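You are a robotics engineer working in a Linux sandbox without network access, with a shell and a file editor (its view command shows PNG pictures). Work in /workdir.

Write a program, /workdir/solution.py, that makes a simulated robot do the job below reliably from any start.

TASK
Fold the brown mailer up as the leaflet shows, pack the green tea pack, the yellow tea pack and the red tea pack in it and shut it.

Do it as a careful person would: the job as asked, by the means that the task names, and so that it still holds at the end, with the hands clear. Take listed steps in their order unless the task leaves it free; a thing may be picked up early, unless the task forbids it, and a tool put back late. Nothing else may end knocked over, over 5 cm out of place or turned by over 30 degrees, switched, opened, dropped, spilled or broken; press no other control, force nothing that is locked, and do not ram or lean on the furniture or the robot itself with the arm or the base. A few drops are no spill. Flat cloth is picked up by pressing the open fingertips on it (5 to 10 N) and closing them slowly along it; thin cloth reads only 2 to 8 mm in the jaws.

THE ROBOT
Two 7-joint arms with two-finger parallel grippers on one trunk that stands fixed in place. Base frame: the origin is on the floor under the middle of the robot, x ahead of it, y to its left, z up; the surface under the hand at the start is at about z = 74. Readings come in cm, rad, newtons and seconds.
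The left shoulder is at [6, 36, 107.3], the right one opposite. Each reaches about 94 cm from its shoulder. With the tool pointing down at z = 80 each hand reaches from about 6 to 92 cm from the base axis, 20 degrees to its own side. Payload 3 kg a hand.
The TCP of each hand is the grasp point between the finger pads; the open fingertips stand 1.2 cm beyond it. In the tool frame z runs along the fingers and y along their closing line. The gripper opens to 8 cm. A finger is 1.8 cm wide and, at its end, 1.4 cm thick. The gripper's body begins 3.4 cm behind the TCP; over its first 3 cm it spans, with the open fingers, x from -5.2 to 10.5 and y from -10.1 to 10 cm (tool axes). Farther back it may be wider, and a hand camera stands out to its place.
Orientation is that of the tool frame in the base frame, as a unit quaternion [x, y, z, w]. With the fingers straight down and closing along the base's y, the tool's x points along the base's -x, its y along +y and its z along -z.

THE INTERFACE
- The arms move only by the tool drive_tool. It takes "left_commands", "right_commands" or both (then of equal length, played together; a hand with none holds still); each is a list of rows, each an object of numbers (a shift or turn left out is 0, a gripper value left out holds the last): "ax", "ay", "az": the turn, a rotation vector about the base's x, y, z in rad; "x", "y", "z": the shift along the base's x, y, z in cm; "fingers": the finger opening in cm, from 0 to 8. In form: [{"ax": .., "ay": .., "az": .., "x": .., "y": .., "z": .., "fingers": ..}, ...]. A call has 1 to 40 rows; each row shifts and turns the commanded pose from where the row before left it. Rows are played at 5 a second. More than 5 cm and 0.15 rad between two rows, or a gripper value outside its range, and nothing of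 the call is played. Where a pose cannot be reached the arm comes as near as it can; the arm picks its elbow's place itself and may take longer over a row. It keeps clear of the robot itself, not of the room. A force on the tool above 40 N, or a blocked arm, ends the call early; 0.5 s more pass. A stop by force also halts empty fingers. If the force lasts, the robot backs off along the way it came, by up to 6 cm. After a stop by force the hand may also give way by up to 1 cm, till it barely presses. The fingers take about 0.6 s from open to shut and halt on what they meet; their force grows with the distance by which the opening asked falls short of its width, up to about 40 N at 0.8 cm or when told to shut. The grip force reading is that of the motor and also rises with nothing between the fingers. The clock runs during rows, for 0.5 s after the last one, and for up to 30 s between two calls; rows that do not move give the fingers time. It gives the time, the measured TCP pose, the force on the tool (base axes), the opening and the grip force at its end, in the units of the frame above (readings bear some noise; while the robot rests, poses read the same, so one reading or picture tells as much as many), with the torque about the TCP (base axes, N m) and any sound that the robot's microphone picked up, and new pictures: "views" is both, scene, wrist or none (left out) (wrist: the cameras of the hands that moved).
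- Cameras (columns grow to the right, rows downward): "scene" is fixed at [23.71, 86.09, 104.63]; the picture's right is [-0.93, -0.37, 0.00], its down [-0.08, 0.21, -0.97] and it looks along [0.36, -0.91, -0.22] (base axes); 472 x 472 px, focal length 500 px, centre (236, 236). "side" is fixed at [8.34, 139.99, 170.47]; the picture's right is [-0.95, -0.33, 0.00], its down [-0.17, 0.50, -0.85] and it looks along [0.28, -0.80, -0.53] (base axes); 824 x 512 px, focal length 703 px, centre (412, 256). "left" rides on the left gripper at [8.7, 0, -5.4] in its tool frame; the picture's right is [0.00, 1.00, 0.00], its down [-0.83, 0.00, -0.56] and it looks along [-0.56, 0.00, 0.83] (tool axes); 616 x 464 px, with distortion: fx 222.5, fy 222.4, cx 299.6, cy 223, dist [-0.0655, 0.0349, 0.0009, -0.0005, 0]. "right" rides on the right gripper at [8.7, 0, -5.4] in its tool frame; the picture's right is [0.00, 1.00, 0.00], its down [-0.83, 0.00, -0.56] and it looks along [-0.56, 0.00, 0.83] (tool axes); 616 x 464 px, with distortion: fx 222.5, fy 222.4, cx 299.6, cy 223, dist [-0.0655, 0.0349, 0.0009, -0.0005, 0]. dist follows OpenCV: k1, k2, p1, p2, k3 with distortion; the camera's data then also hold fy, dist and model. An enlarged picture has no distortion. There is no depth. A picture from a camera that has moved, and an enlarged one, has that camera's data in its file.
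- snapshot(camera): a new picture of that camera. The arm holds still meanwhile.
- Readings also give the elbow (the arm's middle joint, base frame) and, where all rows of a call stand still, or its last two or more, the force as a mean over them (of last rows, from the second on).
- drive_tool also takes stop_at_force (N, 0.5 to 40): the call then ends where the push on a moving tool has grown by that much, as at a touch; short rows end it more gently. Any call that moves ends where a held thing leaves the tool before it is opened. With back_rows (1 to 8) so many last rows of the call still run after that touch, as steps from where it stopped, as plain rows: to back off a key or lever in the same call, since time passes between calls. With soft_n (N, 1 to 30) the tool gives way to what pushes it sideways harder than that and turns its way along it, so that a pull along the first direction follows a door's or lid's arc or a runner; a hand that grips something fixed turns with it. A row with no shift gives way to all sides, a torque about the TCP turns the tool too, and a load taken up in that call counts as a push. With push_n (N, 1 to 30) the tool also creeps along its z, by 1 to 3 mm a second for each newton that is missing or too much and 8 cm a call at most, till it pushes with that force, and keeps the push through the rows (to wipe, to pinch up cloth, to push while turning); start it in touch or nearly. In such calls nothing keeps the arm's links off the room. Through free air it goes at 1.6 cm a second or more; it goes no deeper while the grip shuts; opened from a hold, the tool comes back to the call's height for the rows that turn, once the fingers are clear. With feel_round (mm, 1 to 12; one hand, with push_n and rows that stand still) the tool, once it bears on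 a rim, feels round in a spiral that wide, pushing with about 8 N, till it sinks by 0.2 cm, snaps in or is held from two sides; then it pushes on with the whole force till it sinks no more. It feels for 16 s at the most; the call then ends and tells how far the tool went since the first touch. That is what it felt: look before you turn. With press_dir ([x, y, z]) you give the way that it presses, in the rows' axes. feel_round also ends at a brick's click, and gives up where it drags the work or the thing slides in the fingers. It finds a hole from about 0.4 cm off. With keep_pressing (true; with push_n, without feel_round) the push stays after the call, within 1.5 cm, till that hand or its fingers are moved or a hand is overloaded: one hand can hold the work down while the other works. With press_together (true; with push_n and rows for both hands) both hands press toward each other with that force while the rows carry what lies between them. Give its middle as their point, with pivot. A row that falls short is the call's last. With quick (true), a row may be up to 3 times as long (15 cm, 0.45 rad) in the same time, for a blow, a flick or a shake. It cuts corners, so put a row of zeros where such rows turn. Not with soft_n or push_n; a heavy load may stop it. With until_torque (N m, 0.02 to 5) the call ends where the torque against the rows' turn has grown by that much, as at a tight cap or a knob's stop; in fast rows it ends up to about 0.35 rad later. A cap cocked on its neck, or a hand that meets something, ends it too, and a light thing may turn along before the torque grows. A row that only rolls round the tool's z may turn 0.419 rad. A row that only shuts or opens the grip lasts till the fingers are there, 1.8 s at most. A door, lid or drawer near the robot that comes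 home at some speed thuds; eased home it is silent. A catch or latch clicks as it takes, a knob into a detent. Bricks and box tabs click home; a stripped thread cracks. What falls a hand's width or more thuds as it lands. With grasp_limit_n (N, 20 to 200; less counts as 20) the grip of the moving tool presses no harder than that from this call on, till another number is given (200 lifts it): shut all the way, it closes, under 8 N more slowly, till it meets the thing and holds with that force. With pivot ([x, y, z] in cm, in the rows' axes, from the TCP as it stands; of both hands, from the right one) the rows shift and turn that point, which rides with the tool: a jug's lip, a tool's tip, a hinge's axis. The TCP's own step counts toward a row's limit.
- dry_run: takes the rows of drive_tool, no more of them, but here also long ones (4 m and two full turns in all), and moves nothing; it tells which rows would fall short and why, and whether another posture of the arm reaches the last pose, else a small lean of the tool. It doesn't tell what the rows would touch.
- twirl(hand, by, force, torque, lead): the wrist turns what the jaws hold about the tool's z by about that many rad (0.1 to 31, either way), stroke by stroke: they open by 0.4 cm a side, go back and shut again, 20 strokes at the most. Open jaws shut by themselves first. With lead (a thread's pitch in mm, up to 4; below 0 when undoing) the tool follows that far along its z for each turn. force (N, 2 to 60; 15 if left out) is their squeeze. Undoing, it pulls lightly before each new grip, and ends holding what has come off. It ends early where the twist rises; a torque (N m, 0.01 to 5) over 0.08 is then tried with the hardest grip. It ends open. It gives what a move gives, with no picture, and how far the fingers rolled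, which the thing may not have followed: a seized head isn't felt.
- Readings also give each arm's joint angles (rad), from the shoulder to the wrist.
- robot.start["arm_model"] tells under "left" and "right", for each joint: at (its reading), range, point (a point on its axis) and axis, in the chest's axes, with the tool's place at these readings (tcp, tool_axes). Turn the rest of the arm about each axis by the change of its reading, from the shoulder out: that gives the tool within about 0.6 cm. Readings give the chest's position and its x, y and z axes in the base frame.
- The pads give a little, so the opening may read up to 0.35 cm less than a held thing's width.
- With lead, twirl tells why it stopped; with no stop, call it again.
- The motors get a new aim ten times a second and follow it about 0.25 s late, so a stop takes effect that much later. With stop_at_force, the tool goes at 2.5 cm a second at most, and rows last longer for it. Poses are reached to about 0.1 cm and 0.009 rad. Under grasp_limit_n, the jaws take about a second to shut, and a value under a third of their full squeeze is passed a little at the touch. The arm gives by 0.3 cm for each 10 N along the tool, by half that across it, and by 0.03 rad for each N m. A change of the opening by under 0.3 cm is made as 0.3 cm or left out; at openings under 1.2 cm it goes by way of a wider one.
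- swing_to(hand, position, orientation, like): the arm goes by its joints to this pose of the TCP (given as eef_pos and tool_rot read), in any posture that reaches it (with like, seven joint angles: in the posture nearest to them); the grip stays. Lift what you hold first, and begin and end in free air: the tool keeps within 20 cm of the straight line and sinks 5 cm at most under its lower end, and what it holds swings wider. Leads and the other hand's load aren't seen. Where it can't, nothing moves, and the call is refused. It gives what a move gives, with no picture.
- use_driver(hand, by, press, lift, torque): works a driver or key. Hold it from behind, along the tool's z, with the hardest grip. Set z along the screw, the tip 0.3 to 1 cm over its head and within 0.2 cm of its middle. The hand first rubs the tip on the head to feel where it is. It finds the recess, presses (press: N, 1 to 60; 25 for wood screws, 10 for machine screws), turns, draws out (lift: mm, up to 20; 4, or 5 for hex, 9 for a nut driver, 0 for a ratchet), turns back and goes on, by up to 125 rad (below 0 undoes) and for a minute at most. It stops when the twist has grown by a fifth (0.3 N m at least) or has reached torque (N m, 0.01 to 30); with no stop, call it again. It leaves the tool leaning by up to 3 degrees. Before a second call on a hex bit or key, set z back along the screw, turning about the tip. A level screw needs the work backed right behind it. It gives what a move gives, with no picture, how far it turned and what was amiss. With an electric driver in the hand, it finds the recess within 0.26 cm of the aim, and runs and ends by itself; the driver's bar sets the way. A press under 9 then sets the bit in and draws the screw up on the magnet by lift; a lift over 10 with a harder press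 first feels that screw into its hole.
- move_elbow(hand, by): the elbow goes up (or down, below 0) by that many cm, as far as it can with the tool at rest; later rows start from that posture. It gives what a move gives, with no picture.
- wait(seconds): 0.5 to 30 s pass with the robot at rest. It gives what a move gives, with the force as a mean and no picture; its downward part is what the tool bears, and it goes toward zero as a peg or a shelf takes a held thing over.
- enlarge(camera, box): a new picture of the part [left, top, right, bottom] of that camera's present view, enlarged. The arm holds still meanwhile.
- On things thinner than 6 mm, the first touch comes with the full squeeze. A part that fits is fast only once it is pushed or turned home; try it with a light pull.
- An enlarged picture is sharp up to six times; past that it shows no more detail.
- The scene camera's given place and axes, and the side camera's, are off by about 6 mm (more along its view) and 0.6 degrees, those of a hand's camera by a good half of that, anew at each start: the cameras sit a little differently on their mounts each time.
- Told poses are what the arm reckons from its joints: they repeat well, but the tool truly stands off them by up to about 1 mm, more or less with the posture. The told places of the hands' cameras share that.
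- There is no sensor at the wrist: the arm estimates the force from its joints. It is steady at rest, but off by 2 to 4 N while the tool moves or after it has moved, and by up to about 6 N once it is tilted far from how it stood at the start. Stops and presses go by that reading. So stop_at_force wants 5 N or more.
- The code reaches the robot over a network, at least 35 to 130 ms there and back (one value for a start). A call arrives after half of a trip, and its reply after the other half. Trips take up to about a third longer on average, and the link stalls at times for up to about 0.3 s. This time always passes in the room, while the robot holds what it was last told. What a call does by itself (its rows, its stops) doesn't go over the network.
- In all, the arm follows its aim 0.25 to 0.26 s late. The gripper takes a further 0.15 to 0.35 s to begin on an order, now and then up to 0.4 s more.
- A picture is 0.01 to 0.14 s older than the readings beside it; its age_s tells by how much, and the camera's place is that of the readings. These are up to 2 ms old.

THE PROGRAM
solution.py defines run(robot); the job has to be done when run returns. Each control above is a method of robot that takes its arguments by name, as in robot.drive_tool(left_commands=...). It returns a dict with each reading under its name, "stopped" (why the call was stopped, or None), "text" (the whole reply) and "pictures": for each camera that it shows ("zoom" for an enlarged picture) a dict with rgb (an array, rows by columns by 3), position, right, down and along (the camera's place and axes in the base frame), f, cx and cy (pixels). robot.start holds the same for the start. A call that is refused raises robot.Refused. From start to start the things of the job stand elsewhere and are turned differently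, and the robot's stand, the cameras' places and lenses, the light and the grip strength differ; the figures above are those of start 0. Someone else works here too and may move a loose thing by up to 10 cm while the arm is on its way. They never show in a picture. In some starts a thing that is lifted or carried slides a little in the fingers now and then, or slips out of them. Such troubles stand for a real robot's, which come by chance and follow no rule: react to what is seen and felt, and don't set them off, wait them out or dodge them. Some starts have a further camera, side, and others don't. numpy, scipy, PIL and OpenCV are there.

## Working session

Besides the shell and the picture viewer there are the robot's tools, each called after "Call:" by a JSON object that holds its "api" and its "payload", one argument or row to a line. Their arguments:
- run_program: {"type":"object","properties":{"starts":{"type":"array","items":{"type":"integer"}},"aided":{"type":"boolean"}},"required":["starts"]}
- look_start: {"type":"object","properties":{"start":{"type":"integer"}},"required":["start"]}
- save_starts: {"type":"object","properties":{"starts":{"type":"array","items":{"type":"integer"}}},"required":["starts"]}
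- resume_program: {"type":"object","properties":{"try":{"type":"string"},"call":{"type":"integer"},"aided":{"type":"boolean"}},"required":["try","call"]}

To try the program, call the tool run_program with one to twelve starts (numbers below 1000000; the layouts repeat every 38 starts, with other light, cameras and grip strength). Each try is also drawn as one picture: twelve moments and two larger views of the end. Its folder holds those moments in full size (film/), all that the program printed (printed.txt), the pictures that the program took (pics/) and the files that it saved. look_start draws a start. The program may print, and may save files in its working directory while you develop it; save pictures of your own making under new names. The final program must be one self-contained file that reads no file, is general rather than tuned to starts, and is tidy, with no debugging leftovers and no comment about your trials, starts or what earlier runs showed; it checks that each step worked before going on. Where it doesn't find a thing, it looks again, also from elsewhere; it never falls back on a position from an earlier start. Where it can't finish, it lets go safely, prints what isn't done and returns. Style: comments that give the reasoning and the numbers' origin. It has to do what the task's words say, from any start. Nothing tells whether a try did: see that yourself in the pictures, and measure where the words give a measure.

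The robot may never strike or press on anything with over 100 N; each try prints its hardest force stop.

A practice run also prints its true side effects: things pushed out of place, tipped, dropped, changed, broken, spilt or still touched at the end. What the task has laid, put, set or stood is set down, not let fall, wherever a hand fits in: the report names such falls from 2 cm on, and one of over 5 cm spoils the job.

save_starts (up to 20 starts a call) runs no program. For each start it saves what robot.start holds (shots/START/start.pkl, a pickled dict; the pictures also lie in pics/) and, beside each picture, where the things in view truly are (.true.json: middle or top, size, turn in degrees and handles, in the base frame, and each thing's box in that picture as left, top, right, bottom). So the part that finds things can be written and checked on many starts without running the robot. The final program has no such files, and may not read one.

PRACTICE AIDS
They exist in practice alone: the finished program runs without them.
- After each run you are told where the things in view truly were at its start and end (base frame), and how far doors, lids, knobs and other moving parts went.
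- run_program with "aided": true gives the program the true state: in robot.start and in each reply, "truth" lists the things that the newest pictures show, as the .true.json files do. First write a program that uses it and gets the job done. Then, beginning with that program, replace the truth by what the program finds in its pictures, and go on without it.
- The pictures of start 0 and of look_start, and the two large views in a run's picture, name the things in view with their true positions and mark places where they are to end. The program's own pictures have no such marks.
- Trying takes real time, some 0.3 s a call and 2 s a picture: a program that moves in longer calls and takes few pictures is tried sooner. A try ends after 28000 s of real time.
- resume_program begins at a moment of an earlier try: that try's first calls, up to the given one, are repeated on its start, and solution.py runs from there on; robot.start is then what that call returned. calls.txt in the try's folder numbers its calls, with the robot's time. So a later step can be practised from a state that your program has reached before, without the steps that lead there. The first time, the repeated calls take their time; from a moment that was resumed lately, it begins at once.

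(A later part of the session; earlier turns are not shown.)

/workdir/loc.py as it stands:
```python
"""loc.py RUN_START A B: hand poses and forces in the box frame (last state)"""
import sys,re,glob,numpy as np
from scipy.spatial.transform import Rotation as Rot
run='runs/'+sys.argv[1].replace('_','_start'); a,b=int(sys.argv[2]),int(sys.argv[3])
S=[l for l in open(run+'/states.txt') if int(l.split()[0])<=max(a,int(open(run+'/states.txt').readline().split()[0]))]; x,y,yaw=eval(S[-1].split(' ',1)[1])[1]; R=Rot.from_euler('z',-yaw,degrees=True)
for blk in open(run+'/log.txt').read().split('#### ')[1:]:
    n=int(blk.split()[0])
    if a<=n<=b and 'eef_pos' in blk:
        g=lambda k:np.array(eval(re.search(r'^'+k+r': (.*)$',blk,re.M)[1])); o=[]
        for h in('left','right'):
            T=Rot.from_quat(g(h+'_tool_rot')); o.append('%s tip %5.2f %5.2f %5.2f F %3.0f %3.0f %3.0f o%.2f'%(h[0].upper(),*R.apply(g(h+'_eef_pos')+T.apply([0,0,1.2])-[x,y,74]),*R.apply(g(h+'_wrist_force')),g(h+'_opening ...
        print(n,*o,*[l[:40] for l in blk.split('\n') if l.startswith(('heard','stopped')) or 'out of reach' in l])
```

```bash
cd /workdir && mkdir -p old/c12 && cp p?.py old/c12/
python nv.py 114_15 236 -a | head -20; python loc.py 114_15 236 244
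```

```text
## 114_start15
236 pack green [69.21 27.95] q0.93 3.0 off [-0.26 -0.17] 1
236 >> put_in green
239 pack green [69.11 28.] q1.00 3.0 off [-0.16 -0.17] 0
240 moved green tea pack [68.9,27.9,75.5] [71.2,20.7,75.5] -25.0 0
243 >> let_go
252 locate q0.89 [51.37 -0.02] -104.8 off [-0.1 -0.1] -0.2 lid=-1 LFE=90 LOW=90 LWT=89 RBE=90 RFE=90 RIW=91 ROW=90 RWT=88
254 pack green [71.49 20.7] q0.90 3.0 off [-0.27 -0.13] 1
254 >> put_in green
257 pack green [71.37 20.73] q1.00 3.0 off [-0.14 -0.1] 1
261 moved green tea pack [71.3,20.6,75.5] [71.3,20.6,80.0] -26.0 1
262 moved green tea pack [71.3,20.6,80.0] [60.9,25.3,80.0] 75.0 0
263 confirm 1.00
264 moved green tea pack [60.9,25.3,80.0] [52.5,3.8,83.2] 75.0 0
265 moved green tea pack [52.5,3.8,83.2] [52.5,3.9,77.3] 75.0 0
266 moved green tea pack [52.5,3.9,77.3] [52.6,3.9,75.8] 75.0 0
266 ~ stopped in row 12 (left hand): the force on the tool changed by as much as was asked; the commanded pose now lies on the row's line,as far along as t
276 locate q0.89 [51.4 -0.04] -105.0 off [-0.11 -0.14] -0.0 lid=-1 LFE=90 LOW=90 LWT=89 RBE=90 RFE=90 RIW=91 ROW=90 RWT=88
278 pack yellow [49.67 -44.74] q0.99 3.0 off [0.3 -0.17] 1
278 >> put_in yellow
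237 L tip -31.59  9.99 13.53 F   2  -1   1 o5.49 R tip 30.75  5.41 31.80 F  -1   2   1 o8.00
238 L tip -31.54  9.94  7.54 F  -3  -1   1 o5.49 R tip 30.75  5.41 31.80 F  -1   2   0 o8.00
240 L tip -31.59  9.87  4.06 F  -1  -0   1 o5.49 R tip 30.75  5.40 31.80 F  -1   2  -0 o8.00
241 L tip -31.62  9.89  1.54 F  -1  -1   3 o5.49 R tip 30.75  5.41 31.80 F  -1   3  -0 o8.00
242 L tip -31.62  9.89  1.55 F  -1  -1   3 o0.00 R tip 30.75  5.41 31.80 F  -1   2  -0 o8.00
243 L tip -31.62  9.89  1.54 F  -1  -1   3 o7.96 R tip 30.75  5.41 31.80 F  -1   3  -0 o8.00
244 L tip -31.59  9.87  7.59 F  -1  -1  -0 o7.96 R tip 30.75  5.41 31.80 F  -1   3  -0 o8.00
```

View /workdir/runs/114_start15/film.png

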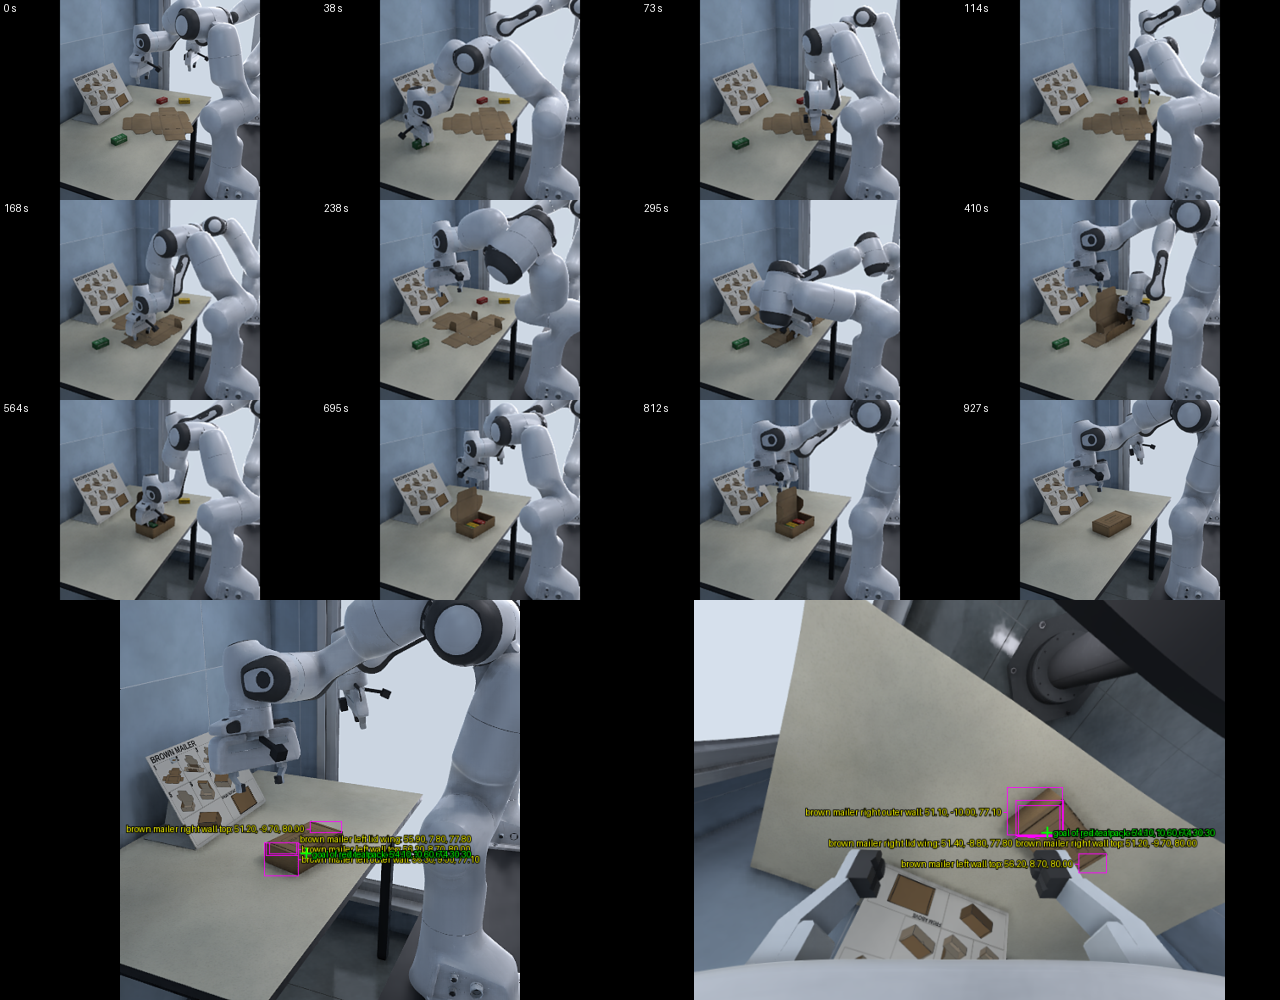

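Call:
{"api": "run_program", "payload": {
  "starts": [18,21,22,23,24,27,28,29],
  "aided": true
}}

```text
start 18: the program ran to its end; ended at 882 s after 444 calls; force stops 0; side effects: none; picture: runs/115_start18/film.png
truly, at the start (base frame, cm): brown mailer middle [55.4, -2.9, 74.1], turned -88.0 degrees; green tea pack middle [71.9, 24.2, 75.5], turned -17.0 degrees; brown mailer inside top [55.8, -2.9, 74.3], turned -88.0 degrees; yellow tea pack middle [80.5, -32.2, 75.5], turned 80.0 degrees; red tea pack middle [70.2, -40.5, 75.5], turned 92.0 degrees; brown mailer left inner wall middle [54.7, 16.2, 74.1], turned to 0.0 degrees (shut 90.0, open 0.0); brown mailer left wall top middle [54.8, 13.1, 74.1], turned to 0.0 degrees (shut 90.0, open 0.0); brown mailer left front ear middle [46.3, 8.9, 74.1], turned to -0.0 degrees (shut 90.0, open 0.0); brown mailer left outer wall middle [54.9, 9.8, 74.1], turned to -0.0 degrees (shut 90.0, open 0.0); brown mailer right inner wall middle [56.1, -22.1, 74.1], turned to 0.0 degrees (shut 90.0, open 0.0); brown mailer right wall top middle [55.9, -18.9, 74.1], turned to 0.0 degrees (shut 90.0, open 0.0); brown mailer left back ear middle [63.6, 9.5, 74.1], turned to 0.0 degrees (shut 90.0, open 0.0); brown mailer right outer wall middle [55.8, -15.7, 74.1], turned to -0.0 degrees (shut 90.0, open 0.0); brown mailer right back ear middle [64.5, -14.7, 74.1], turned to 0.0 degrees (shut 90.0, open 0.0); brown mailer front wall middle [46.6, -3.2, 74.1], turned to 0.0 degrees (shut 90.0, open 0.0); brown mailer right front ear middle [47.1, -15.3, 74.1], turned to -0.0 degrees (shut 90.0, open 0.0)
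truly, at the end (base frame, cm): brown mailer middle [54.1, -1.2, 74.1], turned -104.0 degrees; green tea pack middle [55.6, 4.6, 75.8], turned 76.0 degrees; brown mailer inside top [54.5, -1.3, 74.3], turned -104.0 degrees; yellow tea pack middle [54.3, 0.6, 75.8], turned 75.0 degrees; brown mailer right wall top middle [51.7, -10.4, 80.0], turned to 88.4 degrees (shut 90.0, open 0.0); brown mailer right outer wall middle [51.7, -10.8, 77.1], turned to 89.5 degrees (shut 90.0, open 0.0); brown mailer left wall top middle [56.5, 8.0, 80.0], turned to 88.8 degrees (shut 90.0, open 0.0); brown mailer right lid wing middle [52.0, -9.6, 77.6], turned to 90.2 degrees (shut 90.0, open 0.0); brown mailer right back ear middle [54.9, -11.2, 76.9], turned to 89.5 degrees (shut 90.0, open 0.0); brown mailer right inner wall middle [51.8, -10.1, 77.1], turned to 90.9 degrees (shut 90.0, open 0.0); brown mailer right front ear middle [48.5, -9.6, 77.0], turned to 89.5 degrees (shut 90.0, open 0.0); brown mailer left front ear middle [53.3, 8.8, 77.0], turned to 89.5 degrees (shut 90.0, open 0.0); brown mailer left outer wall middle [56.6, 8.3, 77.1], turned to 89.5 degrees (shut 90.0, open 0.0); brown mailer left lid wing middle [56.3, 7.1, 77.6], turned to 94.3 degrees (shut 90.0, open 0.0); brown mailer left inner wall middle [56.4, 7.6, 77.1], turned to 90.5 degrees (shut 90.0, open 0.0); brown mailer left back ear middle [59.6, 7.2, 76.9], turned to 89.5 degrees (shut 90.0, open 0.0)
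truly, parts that move: brown mailer left inner wall turns from 90 (shut) to 0 (open) degrees: 0 at the start, 0 to 102.7 on the way, 90.5 at the end; brown mailer left wall top turns from 90 (shut) to 0 (open) degrees: 0 at the start, 0 to 99.2 on the way, 88.8 at the end; brown mailer left front ear turns from 90 (shut) to 0 (open) degrees: -0 at the start, -0.7 to 156.5 on the way, 89.5 at the end; brown mailer left outer wall turns from 90 (shut) to 0 (open) degrees: -0 at the start, -0 to 90.4 on the way, 89.5 at the end; brown mailer right inner wall turns from 90 (shut) to 0 (open) degrees: 0 at the start, 0 to 112 on the way, 90.9 at the end; brown mailer right wall top turns from 90 (shut) to 0 (open) degrees: 0 at the start, 0 to 90 on the way, 88.4 at the end; brown mailer left back ear turns from 90 (shut) to 0 (open) degrees: 0 at the start, 0 to 157.3 on the way, 89.5 at the end; brown mailer right outer wall turns from 90 (shut) to 0 (open) degrees: -0 at the start, -0 to 90.3 on the way, 89.5 at the end
Trying again, as the yellow pack is not to be seen clearly.
done 444

start 21: the program ran to its end; ended at 858 s after 422 calls; force stops 0; side effects: none; picture: runs/115_start21/film.png
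truly, at the start (base frame, cm): brown mailer middle [50.9, 2.2, 74.1], turned -85.0 degrees; green tea pack middle [63.6, 34.4, 75.5], turned 176.0 degrees; brown mailer inside top [51.3, 2.2, 74.3], turned -85.0 degrees; yellow tea pack middle [56.8, -32.9, 75.5], turned 111.0 degrees; red tea pack middle [71.9, -18.0, 75.5], turned -33.0 degrees; brown mailer left back ear middle [58.6, 14.9, 74.1], turned to 0.0 degrees (shut 90.0, open 0.0); brown mailer left lid wing middle [67.6, 14.3, 74.1], turned to 0.0 degrees (shut 90.0, open 0.0); brown mailer right inner wall middle [52.4, -16.9, 74.1], turned to 0.0 degrees (shut 90.0, open 0.0); brown mailer left inner wall middle [49.4, 21.3, 74.1], turned to 0.0 degrees (shut 90.0, open 0.0); brown mailer left wall top middle [49.7, 18.1, 74.1], turned to 0.0 degrees (shut 90.0, open 0.0); brown mailer left outer wall middle [49.9, 14.9, 74.1], turned to -0.0 degrees (shut 90.0, open 0.0); brown mailer right wall top middle [52.2, -13.8, 74.1], turned to 0.0 degrees (shut 90.0, open 0.0); brown mailer right outer wall middle [51.9, -10.5, 74.1], turned to -0.0 degrees (shut 90.0, open 0.0); brown mailer lid middle [68.3, 3.5, 74.1], turned to -0.0 degrees (shut 90.0, open 0.0); brown mailer back wall middle [59.7, 2.9, 74.1], turned to -0.0 degrees (shut 90.0, open 0.0); brown mailer right front ear middle [43.2, -10.6, 74.1], turned to -0.0 degrees (shut 90.0, open 0.0)
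truly, at the end (base frame, cm): brown mailer middle [54.0, -0.7, 74.1], turned -104.0 degrees; green tea pack middle [55.3, 5.1, 75.8], turned -104.0 degrees; brown mailer inside top [54.4, -0.8, 74.3], turned -104.0 degrees; yellow tea pack middle [54.4, 1.2, 75.8], turned 76.0 degrees; red tea pack middle [52.9, -4.7, 75.8], turned -104.0 degrees; brown mailer right wall top middle [51.6, -9.9, 80.0], turned to 89.2 degrees (shut 90.0, open 0.0); brown mailer left wall top middle [56.4, 8.5, 80.0], turned to 89.1 degrees (shut 90.0, open 0.0); brown mailer right outer wall middle [51.5, -10.2, 77.1], turned to 89.5 degrees (shut 90.0, open 0.0); brown mailer right lid wing middle [51.8, -8.9, 77.8], turned to 94.2 degrees (shut 90.0, open 0.0); brown mailer right back ear middle [54.8, -10.7, 76.9], turned to 89.5 degrees (shut 90.0, open 0.0); brown mailer right inner wall middle [51.7, -9.5, 77.1], turned to 90.1 degrees (shut 90.0, open 0.0); brown mailer right front ear middle [48.4, -9.1, 77.0], turned to 89.5 degrees (shut 90.0, open 0.0); brown mailer left front ear middle [53.1, 9.4, 77.0], turned to 89.5 degrees (shut 90.0, open 0.0); brown mailer left outer wall middle [56.4, 8.9, 77.1], turned to 89.5 degrees (shut 90.0, open 0.0); brown mailer left lid wing middle [56.1, 7.7, 77.8], turned to 91.9 degrees (shut 90.0, open 0.0); brown mailer left inner wall middle [56.3, 8.2, 77.1], turned to 90.2 degrees (shut 90.0, open 0.0)
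truly, parts that move: brown mailer left back ear turns from 90 (shut) to 0 (open) degrees: 0 at the start, 0 to 158.4 on the way, 89.5 at the end; brown mailer left lid wing turns from 90 (shut) to 0 (open) degrees: 0 at the start, 0 to 156.9 on the way, 91.9 at the end; brown mailer right inner wall turns from 90 (shut) to 0 (open) degrees: 0 at the start, 0 to 111.5 on the way, 90.1 at the end; brown mailer left inner wall turns from 90 (shut) to 0 (open) degrees: 0 at the start, 0 to 108.1 on the way, 90.2 at the end; brown mailer left wall top turns from 90 (shut) to 0 (open) degrees: 0 at the start, -0.1 to 98.1 on the way, 89.1 at the end; brown mailer left outer wall turns from 90 (shut) to 0 (open) degrees: -0 at the start, -0 to 89.9 on the way, 89.5 at the end; brown mailer right wall top turns from 90 (shut) to 0 (open) degrees: 0 at the start, 0 to 90.6 on the way, 89.2 at the end; brown mailer right outer wall turns from 90 (shut) to 0 (open) degrees: -0 at the start, -0 to 90.2 on the way, 89.5 at the end
done 422

start 22: the program ran to its end; ended at 926 s after 456 calls; force stops 1, the hardest at 40 N; side effects: none; picture: runs/115_start22/film.png
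truly, at the start (base frame, cm): brown mailer middle [51.4, -3.3, 74.1], turned -96.0 degrees; green tea pack middle [74.6, 15.4, 75.5], turned 50.0 degrees; brown mailer inside top [51.8, -3.3, 74.3], turned -96.0 degrees; yellow tea pack middle [62.4, -28.5, 75.5], turned 13.0 degrees; red tea pack middle [72.8, -30.9, 75.5], turned -13.0 degrees; brown mailer left inner wall middle [53.4, 15.8, 74.1], turned to 0.0 degrees (shut 90.0, open 0.0); brown mailer left wall top middle [53.1, 12.6, 74.1], turned to 0.0 degrees (shut 90.0, open 0.0); brown mailer left back ear middle [61.3, 7.9, 74.1], turned to 0.0 degrees (shut 90.0, open 0.0); brown mailer left outer wall middle [52.7, 9.4, 74.1], turned to -0.0 degrees (shut 90.0, open 0.0); brown mailer left lid wing middle [70.0, 5.7, 74.1], turned to 0.0 degrees (shut 90.0, open 0.0); brown mailer left front ear middle [44.1, 9.7, 74.1], turned to -0.0 degrees (shut 90.0, open 0.0); brown mailer back wall middle [60.2, -4.2, 74.1], turned to -0.0 degrees (shut 90.0, open 0.0); brown mailer right inner wall middle [49.4, -22.3, 74.1], turned to 0.0 degrees (shut 90.0, open 0.0); brown mailer lid middle [68.8, -5.1, 74.1], turned to -0.0 degrees (shut 90.0, open 0.0); brown mailer right wall top middle [49.8, -19.2, 74.1], turned to 0.0 degrees (shut 90.0, open 0.0); brown mailer front wall middle [42.7, -2.4, 74.1], turned to 0.0 degrees (shut 90.0, open 0.0)
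truly, at the end (base frame, cm): brown mailer middle [53.8, -0.6, 74.1], turned -105.0 degrees; green tea pack middle [55.3, 5.4, 75.8], turned 75.0 degrees; brown mailer inside top [54.2, -0.7, 74.3], turned -105.0 degrees; yellow tea pack middle [54.0, 1.3, 75.8], turned -105.0 degrees; red tea pack middle [52.6, -4.5, 75.8], turned -105.0 degrees; brown mailer right wall top middle [51.3, -9.8, 80.0], turned to 88.6 degrees (shut 90.0, open 0.0); brown mailer left wall top middle [56.3, 8.6, 80.0], turned to 89.8 degrees (shut 90.0, open 0.0); brown mailer right outer wall middle [51.2, -10.1, 77.1], turned to 89.5 degrees (shut 90.0, open 0.0); brown mailer right back ear middle [54.4, -10.6, 76.9], turned to 89.5 degrees (shut 90.0, open 0.0); brown mailer right lid wing middle [51.5, -9.0, 77.6], turned to 91.4 degrees (shut 90.0, open 0.0); brown mailer right inner wall middle [51.4, -9.4, 77.1], turned to 90.7 degrees (shut 90.0, open 0.0); brown mailer left front ear middle [53.1, 9.4, 77.0], turned to 89.5 degrees (shut 90.0, open 0.0); brown mailer right front ear middle [48.1, -8.9, 77.0], turned to 89.5 degrees (shut 90.0, open 0.0); brown mailer left outer wall middle [56.4, 8.9, 77.1], turned to 89.5 degrees (shut 90.0, open 0.0); brown mailer left lid wing middle [56.0, 7.7, 77.6], turned to 93.4 degrees (shut 90.0, open 0.0); brown mailer left inner wall middle [56.2, 8.2, 77.1], turned to 89.5 degrees (shut 90.0, open 0.0)
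truly, parts that move: brown mailer left inner wall turns from 90 (shut) to 0 (open) degrees: 0 at the start, 0 to 110 on the way, 89.5 at the end; brown mailer left wall top turns from 90 (shut) to 0 (open) degrees: 0 at the start, 0 to 99.3 on the way, 89.8 at the end; brown mailer left back ear turns from 90 (shut) to 0 (open) degrees: 0 at the start, 0 to 157.3 on the way, 89.5 at the end; brown mailer left outer wall turns from 90 (shut) to 0 (open) degrees: -0 at the start, -0 to 90.5 on the way, 89.5 at the end; brown mailer left lid wing turns from 90 (shut) to 0 (open) degrees: 0 at the start, 0 to 159.3 on the way, 93.4 at the end; brown mailer left front ear turns from 90 (shut) to 0 (open) degrees: -0 at the start, -1.3 to 157.7 on the way, 89.5 at the end; brown mailer back wall turns from 90 (shut) to 0 (open) degrees: -0 at the start, -0 to 91.3 on the way, 91.2 at the end; brown mailer right inner wall turns from 90 (shut) to 0 (open) degrees: 0 at the start, 0 to 110.6 on the way, 90.7 at the end
Trying again, as stopped in row 7 (left hand): the held thing left the tool; the commanded pose is now the measured one.
done 456

start 23: the program ran to its end; ended at 932 s after 453 calls; force stops 0; side effects: none; picture: runs/115_start23/film.png
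truly, at the start (base frame, cm): brown mailer middle [54.0, 4.5, 74.1], turned -132.0 degrees; green tea pack middle [58.3, 32.3, 75.5], turned 11.0 degrees; brown mailer inside top [54.3, 4.2, 74.3], turned -132.0 degrees; yellow tea pack middle [55.8, -24.0, 75.5], turned -166.0 degrees; red tea pack middle [65.9, -26.9, 75.5], turned -118.0 degrees; brown mailer left inner wall middle [66.9, 18.6, 74.1], turned to 0.0 degrees (shut 90.0, open 0.0); brown mailer left wall top middle [64.8, 16.3, 74.1], turned to 0.0 degrees (shut 90.0, open 0.0); brown mailer left front ear middle [55.7, 19.2, 74.1], turned to -0.0 degrees (shut 90.0, open 0.0); brown mailer right back ear middle [52.2, -10.3, 74.1], turned to 0.0 degrees (shut 90.0, open 0.0); brown mailer right lid wing middle [59.7, -15.4, 74.1], turned to 0.0 degrees (shut 90.0, open 0.0); brown mailer left outer wall middle [62.6, 13.9, 74.1], turned to -0.0 degrees (shut 90.0, open 0.0); brown mailer right inner wall middle [41.1, -9.7, 74.1], turned to 0.0 degrees (shut 90.0, open 0.0); brown mailer right wall top middle [43.2, -7.4, 74.1], turned to 0.0 degrees (shut 90.0, open 0.0); brown mailer right outer wall middle [45.4, -5.0, 74.1], turned to -0.0 degrees (shut 90.0, open 0.0); brown mailer left back ear middle [68.6, 7.6, 74.1], turned to 0.0 degrees (shut 90.0, open 0.0); brown mailer front wall middle [47.5, 10.4, 74.1], turned to 0.0 degrees (shut 90.0, open 0.0)
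truly, at the end (base frame, cm): brown mailer middle [53.0, -0.9, 74.1], turned -107.0 degrees; green tea pack middle [54.9, 4.8, 75.8], turned 72.0 degrees; brown mailer inside top [53.4, -1.0, 74.3], turned -107.0 degrees; yellow tea pack middle [53.8, 0.7, 75.8], turned 72.0 degrees; red tea pack middle [52.0, -5.1, 75.8], turned -108.0 degrees; brown mailer right wall top middle [50.2, -10.0, 80.0], turned to 89.0 degrees (shut 90.0, open 0.0); brown mailer left wall top middle [55.8, 8.2, 80.0], turned to 88.0 degrees (shut 90.0, open 0.0); brown mailer right outer wall middle [50.1, -10.3, 77.1], turned to 89.5 degrees (shut 90.0, open 0.0); brown mailer right back ear middle [53.3, -11.0, 76.9], turned to 89.5 degrees (shut 90.0, open 0.0); brown mailer right lid wing middle [50.4, -9.2, 77.6], turned to 92.4 degrees (shut 90.0, open 0.0); brown mailer right inner wall middle [50.3, -9.7, 77.1], turned to 90.3 degrees (shut 90.0, open 0.0); brown mailer left front ear middle [52.6, 9.1, 77.0], turned to 89.5 degrees (shut 90.0, open 0.0); brown mailer right front ear middle [47.0, -9.0, 77.0], turned to 89.5 degrees (shut 90.0, open 0.0); brown mailer left outer wall middle [55.9, 8.5, 77.1], turned to 89.5 degrees (shut 90.0, open 0.0); brown mailer left lid wing middle [55.5, 7.3, 77.6], turned to 91.7 degrees (shut 90.0, open 0.0); brown mailer left inner wall middle [55.7, 7.8, 77.1], turned to 91.3 degrees (shut 90.0, open 0.0)
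truly, parts that move: brown mailer left inner wall turns from 90 (shut) to 0 (open) degrees: 0 at the start, 0 to 107.5 on the way, 91.3 at the end; brown mailer left wall top turns from 90 (shut) to 0 (open) degrees: 0 at the start, 0 to 93.2 on the way, 88 at the end; brown mailer left front ear turns from 90 (shut) to 0 (open) degrees: -0 at the start, -1 to 159 on the way, 89.5 at the end; brown mailer right back ear turns from 90 (shut) to 0 (open) degrees: 0 at the start, 0 to 155.1 on the way, 89.5 at the end; brown mailer right lid wing turns from 90 (shut) to 0 (open) degrees: 0 at the start, 0 to 157.7 on the way, 92.4 at the end; brown mailer left outer wall turns from 90 (shut) to 0 (open) degrees: -0 at the start, -0 to 89.8 on the way, 89.5 at the end; brown mailer right inner wall turns from 90 (shut) to 0 (open) degrees: 0 at the start, 0 to 102.3 on the way, 90.3 at the end; brown mailer right wall top turns from 90 (shut) to 0 (open) degrees: 0 at the start, 0 to 97.9 on the way, 89 at the end
done 453

start 24: the program ran to its end; ended at 855 s after 420 calls; force stops 0; side effects: none; picture: runs/115_start24/film.png
truly, at the start (base frame, cm): brown mailer middle [56.9, -5.8, 74.1], turned -62.0 degrees; green tea pack middle [61.7, 24.4, 75.5], turned 136.0 degrees; brown mailer inside top [57.2, -5.6, 74.3], turned -62.0 degrees; yellow tea pack middle [52.8, -44.8, 75.5], turned 75.0 degrees; red tea pack middle [56.9, -33.5, 75.5], turned -172.0 degrees; brown mailer left lid wing middle [67.2, 12.1, 74.1], turned to 0.0 degrees (shut 90.0, open 0.0); brown mailer right front ear middle [55.0, -20.5, 74.1], turned to -0.0 degrees (shut 90.0, open 0.0); brown mailer left back ear middle [58.7, 9.0, 74.1], turned to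 0.0 degrees (shut 90.0, open 0.0); brown mailer lid middle [72.2, 2.6, 74.1], turned to -0.0 degrees (shut 90.0, open 0.0); brown mailer tuck flap middle [79.5, 6.5, 74.1], turned to -0.0 degrees (shut 90.0, open 0.0); brown mailer back wall middle [64.6, -1.6, 74.1], turned to -0.0 degrees (shut 90.0, open 0.0); brown mailer front wall middle [49.2, -9.9, 74.1], turned to 0.0 degrees (shut 90.0, open 0.0); brown mailer left wall top middle [49.3, 8.3, 74.1], turned to 0.0 degrees (shut 90.0, open 0.0); brown mailer left outer wall middle [50.8, 5.5, 74.1], turned to -0.0 degrees (shut 90.0, open 0.0); brown mailer left inner wall middle [47.7, 11.1, 74.1], turned to 0.0 degrees (shut 90.0, open 0.0); brown mailer right inner wall middle [66.0, -22.6, 74.1], turned to 0.0 degrees (shut 90.0, open 0.0)
truly, at the end (base frame, cm): brown mailer middle [53.7, -0.9, 74.1], turned -104.0 degrees; green tea pack middle [54.9, 4.7, 75.8], turned 76.0 degrees; brown mailer inside top [54.1, -1.0, 74.3], turned -104.0 degrees; yellow tea pack middle [54.0, 0.6, 75.8], turned 76.0 degrees; red tea pack middle [52.7, -5.0, 75.8], turned 76.0 degrees; brown mailer right wall top middle [51.4, -10.1, 80.0], turned to 88.5 degrees (shut 90.0, open 0.0); brown mailer left wall top middle [56.0, 8.3, 80.0], turned to 88.7 degrees (shut 90.0, open 0.0); brown mailer right outer wall middle [51.3, -10.5, 77.1], turned to 89.5 degrees (shut 90.0, open 0.0); brown mailer right lid wing middle [51.6, -9.2, 77.7], turned to 94.6 degrees (shut 90.0, open 0.0); brown mailer right back ear middle [54.5, -10.9, 76.9], turned to 89.5 degrees (shut 90.0, open 0.0); brown mailer right inner wall middle [51.5, -9.8, 77.1], turned to 90.8 degrees (shut 90.0, open 0.0); brown mailer right front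 ear middle [48.2, -9.3, 77.0], turned to 89.5 degrees (shut 90.0, open 0.0); brown mailer left front ear middle [52.7, 9.1, 77.0], turned to 89.5 degrees (shut 90.0, open 0.0); brown mailer left outer wall middle [56.0, 8.7, 77.1], turned to 89.5 degrees (shut 90.0, open 0.0); brown mailer left lid wing middle [55.7, 7.5, 77.7], turned to 92.3 degrees (shut 90.0, open 0.0); brown mailer left inner wall middle [55.9, 8.0, 77.1], turned to 90.6 degrees (shut 90.0, open 0.0)
truly, parts that move: brown mailer left lid wing turns from 90 (shut) to 0 (open) degrees: 0 at the start, 0 to 157.8 on the way, 92.3 at the end; brown mailer right front ear turns from 90 (shut) to 0 (open) degrees: -0 at the start, -0 to 156.8 on the way, 89.5 at the end; brown mailer left back ear turns from 90 (shut) to 0 (open) degrees: 0 at the start, 0 to 158 on the way, 89.5 at the end; brown mailer lid turns from 90 (shut) to 0 (open) degrees: -0 at the start, -1.3 to 90.1 on the way, 90.1 at the end; brown mailer tuck flap turns from 90 (shut) to 0 (open) degrees: -0 at the start, -0.7 to 111.3 on the way, 89.5 at the end; brown mailer back wall turns from 90 (shut) to 0 (open) degrees: -0 at the start, -0 to 91.3 on the way, 91.1 at the end; brown mailer front wall turns from 90 (shut) to 0 (open) degrees: 0 at the start, -0.2 to 91.9 on the way, 89.2 at the end; brown mailer left wall top turns from 90 (shut) to 0 (open) degrees: 0 at the start, 0 to 99.2 on the way, 88.7 at the end
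done 420

start 27: the program ran to its end; ended at 904 s after 453 calls; force stops 0; side effects: none; picture: runs/115_start27/film.png
truly, at the start (base frame, cm): brown mailer middle [53.3, 11.5, 74.1], turned -120.0 degrees; green tea pack middle [46.9, 40.8, 75.5], turned 48.0 degrees; brown mailer inside top [53.7, 11.3, 74.3], turned -120.0 degrees; yellow tea pack middle [58.0, -15.5, 75.5], turned 157.0 degrees; red tea pack middle [75.4, -13.7, 75.5], turned 70.0 degrees; brown mailer left front ear middle [51.9, 26.3, 74.1], turned to -0.0 degrees (shut 90.0, open 0.0); brown mailer left wall top middle [61.4, 25.3, 74.1], turned to 0.0 degrees (shut 90.0, open 0.0); brown mailer left outer wall middle [59.8, 22.5, 74.1], turned to -0.0 degrees (shut 90.0, open 0.0); brown mailer left inner wall middle [63.0, 28.0, 74.1], turned to 0.0 degrees (shut 90.0, open 0.0); brown mailer right lid wing middle [63.1, -6.7, 74.1], turned to 0.0 degrees (shut 90.0, open 0.0); brown mailer right back ear middle [54.7, -3.4, 74.1], turned to 0.0 degrees (shut 90.0, open 0.0); brown mailer left back ear middle [66.9, 17.6, 74.1], turned to 0.0 degrees (shut 90.0, open 0.0); brown mailer front wall middle [45.8, 15.9, 74.1], turned to 0.0 degrees (shut 90.0, open 0.0); brown mailer right inner wall middle [43.7, -5.1, 74.1], turned to 0.0 degrees (shut 90.0, open 0.0); brown mailer right wall top middle [45.3, -2.4, 74.1], turned to 0.0 degrees (shut 90.0, open 0.0); brown mailer right outer wall middle [46.9, 0.4, 74.1], turned to -0.0 degrees (shut 90.0, open 0.0)
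truly, at the end (base frame, cm): brown mailer middle [53.8, -0.9, 74.1], turned -107.0 degrees; green tea pack middle [55.6, 4.6, 75.8], turned 73.0 degrees; brown mailer inside top [54.2, -1.0, 74.3], turned -107.0 degrees; yellow tea pack middle [54.9, 0.5, 75.8], turned 73.0 degrees; red tea pack middle [53.2, -5.3, 75.8], turned 73.0 degrees; brown mailer right wall top middle [51.0, -10.0, 80.0], turned to 88.4 degrees (shut 90.0, open 0.0); brown mailer left wall top middle [56.6, 8.2, 80.0], turned to 88.5 degrees (shut 90.0, open 0.0); brown mailer right outer wall middle [50.9, -10.3, 77.1], turned to 89.5 degrees (shut 90.0, open 0.0); brown mailer right back ear middle [54.1, -10.9, 76.9], turned to 89.5 degrees (shut 90.0, open 0.0); brown mailer right lid wing middle [51.3, -9.1, 77.7], turned to 92.9 degrees (shut 90.0, open 0.0); brown mailer right inner wall middle [51.1, -9.6, 77.1], turned to 90.9 degrees (shut 90.0, open 0.0); brown mailer right front ear middle [47.9, -9.0, 77.0], turned to 89.5 degrees (shut 90.0, open 0.0); brown mailer left front ear middle [53.4, 9.2, 77.0], turned to 89.5 degrees (shut 90.0, open 0.0); brown mailer left outer wall middle [56.7, 8.6, 77.1], turned to 89.5 degrees (shut 90.0, open 0.0); brown mailer left lid wing middle [56.4, 7.4, 77.7], turned to 90.6 degrees (shut 90.0, open 0.0); brown mailer left inner wall middle [56.5, 7.9, 77.1], turned to 90.8 degrees (shut 90.0, open 0.0)
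truly, parts that move: brown mailer left front ear turns from 90 (shut) to 0 (open) degrees: -0 at the start, -1.1 to 160.6 on the way, 89.5 at the end; brown mailer left wall top turns from 90 (shut) to 0 (open) degrees: 0 at the start, 0 to 89.9 on the way, 88.5 at the end; brown mailer left outer wall turns from 90 (shut) to 0 (open) degrees: -0 at the start, -0 to 90.1 on the way, 89.5 at the end; brown mailer left inner wall turns from 90 (shut) to 0 (open) degrees: 0 at the start, 0 to 108.9 on the way, 90.8 at the end; brown mailer right lid wing turns from 90 (shut) to 0 (open) degrees: 0 at the start, 0 to 158.7 on the way, 92.9 at the end; brown mailer right back ear turns from 90 (shut) to 0 (open) degrees: 0 at the start, 0 to 154.4 on the way, 89.5 at the end; brown mailer left back ear turns from 90 (shut) to 0 (open) degrees: 0 at the start, 0 to 157.2 on the way, 89.5 at the end; brown mailer front wall turns from 90 (shut) to 0 (open) degrees: 0 at the start, 0 to 91.7 on the way, 89.3 at the end
Trying again, as stopped in row 7 (right hand): the held thing left the tool; the commanded pose is now the measured one.
done 453

start 28: the program ran to its end; ended at 932 s after 467 calls; force stops 0; side effects: none; picture: runs/115_start28/film.png
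truly, at the start (base frame, cm): brown mailer middle [60.8, 5.2, 74.1], turned -23.0 degrees; green tea pack middle [64.0, 42.8, 75.5], turned -75.0 degrees; brown mailer inside top [60.9, 5.5, 74.3], turned -23.0 degrees; yellow tea pack middle [48.9, -16.6, 75.5], turned 147.0 degrees; red tea pack middle [58.1, -25.2, 75.5], turned -94.0 degrees; brown mailer left lid wing middle [57.6, 25.6, 74.1], turned to 0.0 degrees (shut 90.0, open 0.0); brown mailer lid middle [67.6, 21.2, 74.1], turned to -0.0 degrees (shut 90.0, open 0.0); brown mailer tuck flap middle [70.8, 28.9, 74.1], turned to -0.0 degrees (shut 90.0, open 0.0); brown mailer front wall middle [57.3, -2.9, 74.1], turned to 0.0 degrees (shut 90.0, open 0.0); brown mailer left back ear middle [53.0, 17.9, 74.1], turned to 0.0 degrees (shut 90.0, open 0.0); brown mailer left front ear middle [46.2, 1.9, 74.1], turned to -0.0 degrees (shut 90.0, open 0.0); brown mailer back wall middle [64.2, 13.3, 74.1], turned to -0.0 degrees (shut 90.0, open 0.0); brown mailer right front ear middle [68.5, -7.5, 74.1], turned to -0.0 degrees (shut 90.0, open 0.0); brown mailer left outer wall middle [49.0, 10.1, 74.1], turned to -0.0 degrees (shut 90.0, open 0.0); brown mailer left wall top middle [46.0, 11.4, 74.1], turned to 0.0 degrees (shut 90.0, open 0.0); brown mailer right lid wing middle [77.6, 17.1, 74.1], turned to 0.0 degrees (shut 90.0, open 0.0)
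truly, at the end (base frame, cm): brown mailer middle [53.6, -1.2, 74.1], turned -104.0 degrees; green tea pack middle [55.1, 4.7, 75.8], turned -103.0 degrees; brown mailer inside top [54.0, -1.3, 74.3], turned -104.0 degrees; yellow tea pack middle [54.2, 0.6, 75.8], turned 77.0 degrees; red tea pack middle [52.6, -5.4, 75.8], turned -104.0 degrees; brown mailer right wall top middle [51.4, -10.5, 80.0], turned to 88.4 degrees (shut 90.0, open 0.0); brown mailer left wall top middle [55.8, 8.1, 80.0], turned to 87.9 degrees (shut 90.0, open 0.0); brown mailer right outer wall middle [51.3, -10.8, 77.1], turned to 89.5 degrees (shut 90.0, open 0.0); brown mailer right lid wing middle [51.5, -9.5, 77.7], turned to 93.1 degrees (shut 90.0, open 0.0); brown mailer right back ear middle [54.5, -11.2, 76.9], turned to 89.5 degrees (shut 90.0, open 0.0); brown mailer right inner wall middle [51.5, -10.1, 77.1], turned to 90.9 degrees (shut 90.0, open 0.0); brown mailer right front ear middle [48.2, -9.7, 77.0], turned to 89.5 degrees (shut 90.0, open 0.0); brown mailer left front ear middle [52.6, 8.8, 77.0], turned to 89.5 degrees (shut 90.0, open 0.0); brown mailer left outer wall middle [55.9, 8.4, 77.1], turned to 89.5 degrees (shut 90.0, open 0.0); brown mailer left lid wing middle [55.6, 7.1, 77.7], turned to 93.8 degrees (shut 90.0, open 0.0); brown mailer left inner wall middle [55.8, 7.7, 77.1], turned to 91.3 degrees (shut 90.0, open 0.0)
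truly, parts that move: brown mailer left lid wing turns from 90 (shut) to 0 (open) degrees: 0 at the start, 0 to 160.2 on the way, 93.8 at the end; brown mailer lid turns from 90 (shut) to 0 (open) degrees: -0 at the start, -1.5 to 89.7 on the way, 89.7 at the end; brown mailer tuck flap turns from 90 (shut) to 0 (open) degrees: -0 at the start, -0.5 to 112.1 on the way, 89.9 at the end; brown mailer front wall turns from 90 (shut) to 0 (open) degrees: 0 at the start, -0.3 to 91.7 on the way, 89.1 at the end; brown mailer left back ear turns from 90 (shut) to 0 (open) degrees: 0 at the start, 0 to 158.2 on the way, 89.5 at the end; brown mailer left front ear turns from 90 (shut) to 0 (open) degrees: -0 at the start, -2 to 159 on the way, 89.5 at the end; brown mailer back wall turns from 90 (shut) to 0 (open) degrees: -0 at the start, -0 to 91.3 on the way, 91.2 at the end; brown mailer right front ear turns from 90 (shut) to 0 (open) degrees: -0 at the start, -0 to 157.6 on the way, 89.5 at the end
Trying again, as stopped in row 4 (right hand): the held thing left the tool; the commanded pose is now the measured one.
Trying again, as stopped in row 3 (right hand): the held thing left the tool; the commanded pose is now the measured one.
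done 467

start 29: the program ran to its end; ended at 961 s after 455 calls; force stops 0; side effects: none; picture: runs/115_start29/film.png
truly, at the start (base frame, cm): brown mailer middle [60.2, 1.4, 74.1], turned 112.0 degrees; green tea pack middle [56.0, 33.4, 75.5], turned 146.0 degrees; brown mailer inside top [59.8, 1.2, 74.3], turned 112.0 degrees; yellow tea pack middle [59.1, -28.7, 75.5], turned 154.0 degrees; red tea pack middle [44.0, -25.8, 75.5], turned -179.0 degrees; brown mailer left lid wing middle [48.1, -15.4, 74.1], turned to 0.0 degrees (shut 90.0, open 0.0); brown mailer left back ear middle [56.8, -13.1, 74.1], turned to 0.0 degrees (shut 90.0, open 0.0); brown mailer left inner wall middle [67.5, -16.4, 74.1], turned to 0.0 degrees (shut 90.0, open 0.0); brown mailer left wall top middle [66.3, -13.4, 74.1], turned to 0.0 degrees (shut 90.0, open 0.0); brown mailer right inner wall middle [52.9, 19.1, 74.1], turned to 0.0 degrees (shut 90.0, open 0.0); brown mailer right front ear middle [63.6, 15.8, 74.1], turned to -0.0 degrees (shut 90.0, open 0.0); brown mailer right wall top middle [54.1, 16.1, 74.1], turned to 0.0 degrees (shut 90.0, open 0.0); brown mailer left outer wall middle [65.1, -10.4, 74.1], turned to -0.0 degrees (shut 90.0, open 0.0); brown mailer right outer wall middle [55.4, 13.1, 74.1], turned to -0.0 degrees (shut 90.0, open 0.0); brown mailer lid middle [44.1, -5.3, 74.1], turned to -0.0 degrees (shut 90.0, open 0.0); brown mailer back wall middle [52.1, -2.0, 74.1], turned to -0.0 degrees (shut 90.0, open 0.0)
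truly, at the end (base frame, cm): brown mailer middle [51.9, -0.7, 74.1], turned -105.0 degrees; green tea pack middle [53.4, 5.0, 75.8], turned 76.0 degrees; brown mailer inside top [52.3, -0.8, 74.3], turned -105.0 degrees; yellow tea pack middle [52.2, 1.1, 75.8], turned 76.0 degrees; red tea pack middle [50.7, -4.8, 75.8], turned 76.0 degrees; brown mailer right wall top middle [49.5, -9.9, 80.0], turned to 88.0 degrees (shut 90.0, open 0.0); brown mailer left wall top middle [54.3, 8.5, 80.0], turned to 89.7 degrees (shut 90.0, open 0.0); brown mailer right outer wall middle [49.4, -10.3, 77.1], turned to 89.5 degrees (shut 90.0, open 0.0); brown mailer right back ear middle [52.6, -10.7, 76.9], turned to 89.5 degrees (shut 90.0, open 0.0); brown mailer right lid wing middle [49.7, -9.0, 77.6], turned to 94.2 degrees (shut 90.0, open 0.0); brown mailer right inner wall middle [49.6, -9.6, 77.1], turned to 91.3 degrees (shut 90.0, open 0.0); brown mailer left front ear middle [51.0, 9.3, 77.0], turned to 89.5 degrees (shut 90.0, open 0.0); brown mailer right front ear middle [46.3, -9.1, 77.0], turned to 89.5 degrees (shut 90.0, open 0.0); brown mailer left outer wall middle [54.4, 8.8, 77.1], turned to 89.5 degrees (shut 90.0, open 0.0); brown mailer left lid wing middle [54.0, 7.6, 77.6], turned to 93.2 degrees (shut 90.0, open 0.0); brown mailer left inner wall middle [54.2, 8.1, 77.1], turned to 89.6 degrees (shut 90.0, open 0.0)
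truly, parts that move: brown mailer left lid wing turns from 90 (shut) to 0 (open) degrees: 0 at the start, 0 to 158.5 on the way, 93.2 at the end; brown mailer left back ear turns from 90 (shut) to 0 (open) degrees: 0 at the start, 0 to 158.3 on the way, 89.5 at the end; brown mailer left inner wall turns from 90 (shut) to 0 (open) degrees: 0 at the start, 0 to 102.6 on the way, 89.6 at the end; brown mailer left wall top turns from 90 (shut) to 0 (open) degrees: 0 at the start, 0 to 99.2 on the way, 89.7 at the end; brown mailer right inner wall turns from 90 (shut) to 0 (open) degrees: 0 at the start, 0 to 110.5 on the way, 91.3 at the end; brown mailer right front ear turns from 90 (shut) to 0 (open) degrees: -0 at the start, -0 to 155.6 on the way, 89.5 at the end; brown mailer right wall top turns from 90 (shut) to 0 (open) degrees: 0 at the start, 0 to 89.8 on the way, 88 at the end; brown mailer left outer wall turns from 90 (shut) to 0 (open) degrees: -0 at the start, -0 to 90.5 on the way, 89.5 at the end
done 455
```

```bash
cd /workdir && python nv.py 115
```

```text
## 115_start18 (40,87,-65,58) 16:asg yellow [78.58 -32.02] q0.71 7.6 off [0.08 -1.93] -2 33:ear yellow [80.8 -32.04] q0.67 3.0 off [-0.17 0.29] -6 58:slide 75:ear yellow [80.81 -32.12] q0.68 3.0 off [-0.11 0.3] -5 100:ear 125:walls 158:roll1 172:lock1 cc 183 top89 bw88 183:ch 193:ear4 203:roll- 217:lock- cc 227 top89 bw87 237:ing yellow [78.58 -32.03] q0.66 7.6 off [0.14 -1.93] -1 261:iny yellow [77.7 -31.99] q0.65 7.6 off [2.8 0.23] 89 267:LET_GO yellow [80.77 -32.06] q0.68 3.0 off [-0.16 0.26] -7 278:iny 311:inr 337:wing1 363:wing- LLW=94 389:t1 409:t2 425:shut lid94
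## 115_start21 (35,82,-60,64) 14:asr 31:ear 56:slide 73:ear 98:ear 123:walls 156:roll1 170:lock1 cc 181 top90 bw88 181:ch 191:ear4 201:roll- 215:lock- cc 225 top89 bw87 235:ing 259:iny 289:inr 315:wing1 RLW=94 341:wing- 367:t1 387:t2 403:shut lid86
## 115_start22 (40,85,-65,59) 15:asy 32:asg 49:ear 74:slide 89:ear 114:ear 139:walls 172:roll1 186:lock1 cc 197 top89 bw87 197:ch 207:ear4 217:roll- 231:lock- !234 (left): 40 N  cc 241 top90 bw88 251:ing !259 (left): the held thing left the tool 259:LET_GO 269:ing 293:iny 323:inr 349:wing1 375:wing- 401:t1 421:t2 437:shut lid88
## 115_start23 (35,82,-60,64) 14:asg 31:asr 47:asy 64:ear 89:slide 104:ear 129:ear 154:walls 187:roll1 201:lock1 cc 212 top89 bw87 212:ch 222:ear4 232:roll- 246:lock- cc 256 top88 bw87 266:ing 290:iny 320:inr 346:wing1 372:wing- 398:t1 418:t2 434:shut lid86
## 115_start24 (40,87,-70,54) 14:asg 30:ear 55:slide 72:ear 97:ear 122:walls 155:roll1 169:lock1 cc 180 top89 bw89 180:ch 190:ear4 200:roll- 214:lock- cc 224 top89 bw89 234:ing 257:iny 287:inr 313:wing1 RLW=95 339:wing- 365:t1 385:t2 401:shut lid86
## 115_start27 (35,82,-50,73) 16:asy !26 (right): the held thing left the tool 26:LET_GO 32:asy 48:asr 64:ear 89:slide 104:ear 129:ear c.81 154:walls 187:roll1 201:lock1 cc 212 top89 bw88 212:ch 222:ear4 232:roll- 246:lock- cc 256 top89 bw88 off [-0.16 -0.31] 0.5 266:ing off [-0.1 -0.31] 0.3 290:iny off [-0.14 -0.34] 0.6 320:inr off [-0.12 -0.41] 0.6 off [-0.1 -0.37] 0.6 346:wing1 off [-0.13 -0.37] -0.0 372:wing- off [-0.15 -0.35] 0.3 398:t1 418:t2 off [-0.15 -0.31] 0.1 434:shut lid86
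## 115_start28 (40,87,-55,69) 16:asr 32:asy !39 (right): the held thing left the tool 39:LET_GO 45:asy 62:ear 86:slide 103:ear 128:ear 153:walls 186:roll1 200:lock1 cc 211 top89 bw86 211:ch 221:ear4 231:roll- 245:lock- cc 255 top88 bw87 265:ing 288:iny 318:inr !325 (right): the held thing left the tool 325:LET_GO 335:inr off [-0.11 -0.31] -0.3 361:wing1 387:wing- LLW=94 413:t1 433:t2 449:shut lid92
## 115_start29 (35,80,-60,64) 14:asg 30:asy 47:asr 64:ear 90:slide 107:ear 132:ear 157:walls 190:roll1 204:lock1 cc 215 top88 bw88 215:ch 225:ear4 235:roll- 249:lock- cc 259 top90 bw88 269:ing 292:iny 322:inr 348:wing1 RLW=94 374:wing- 400:t1 420:t2 436:shut lid92
```

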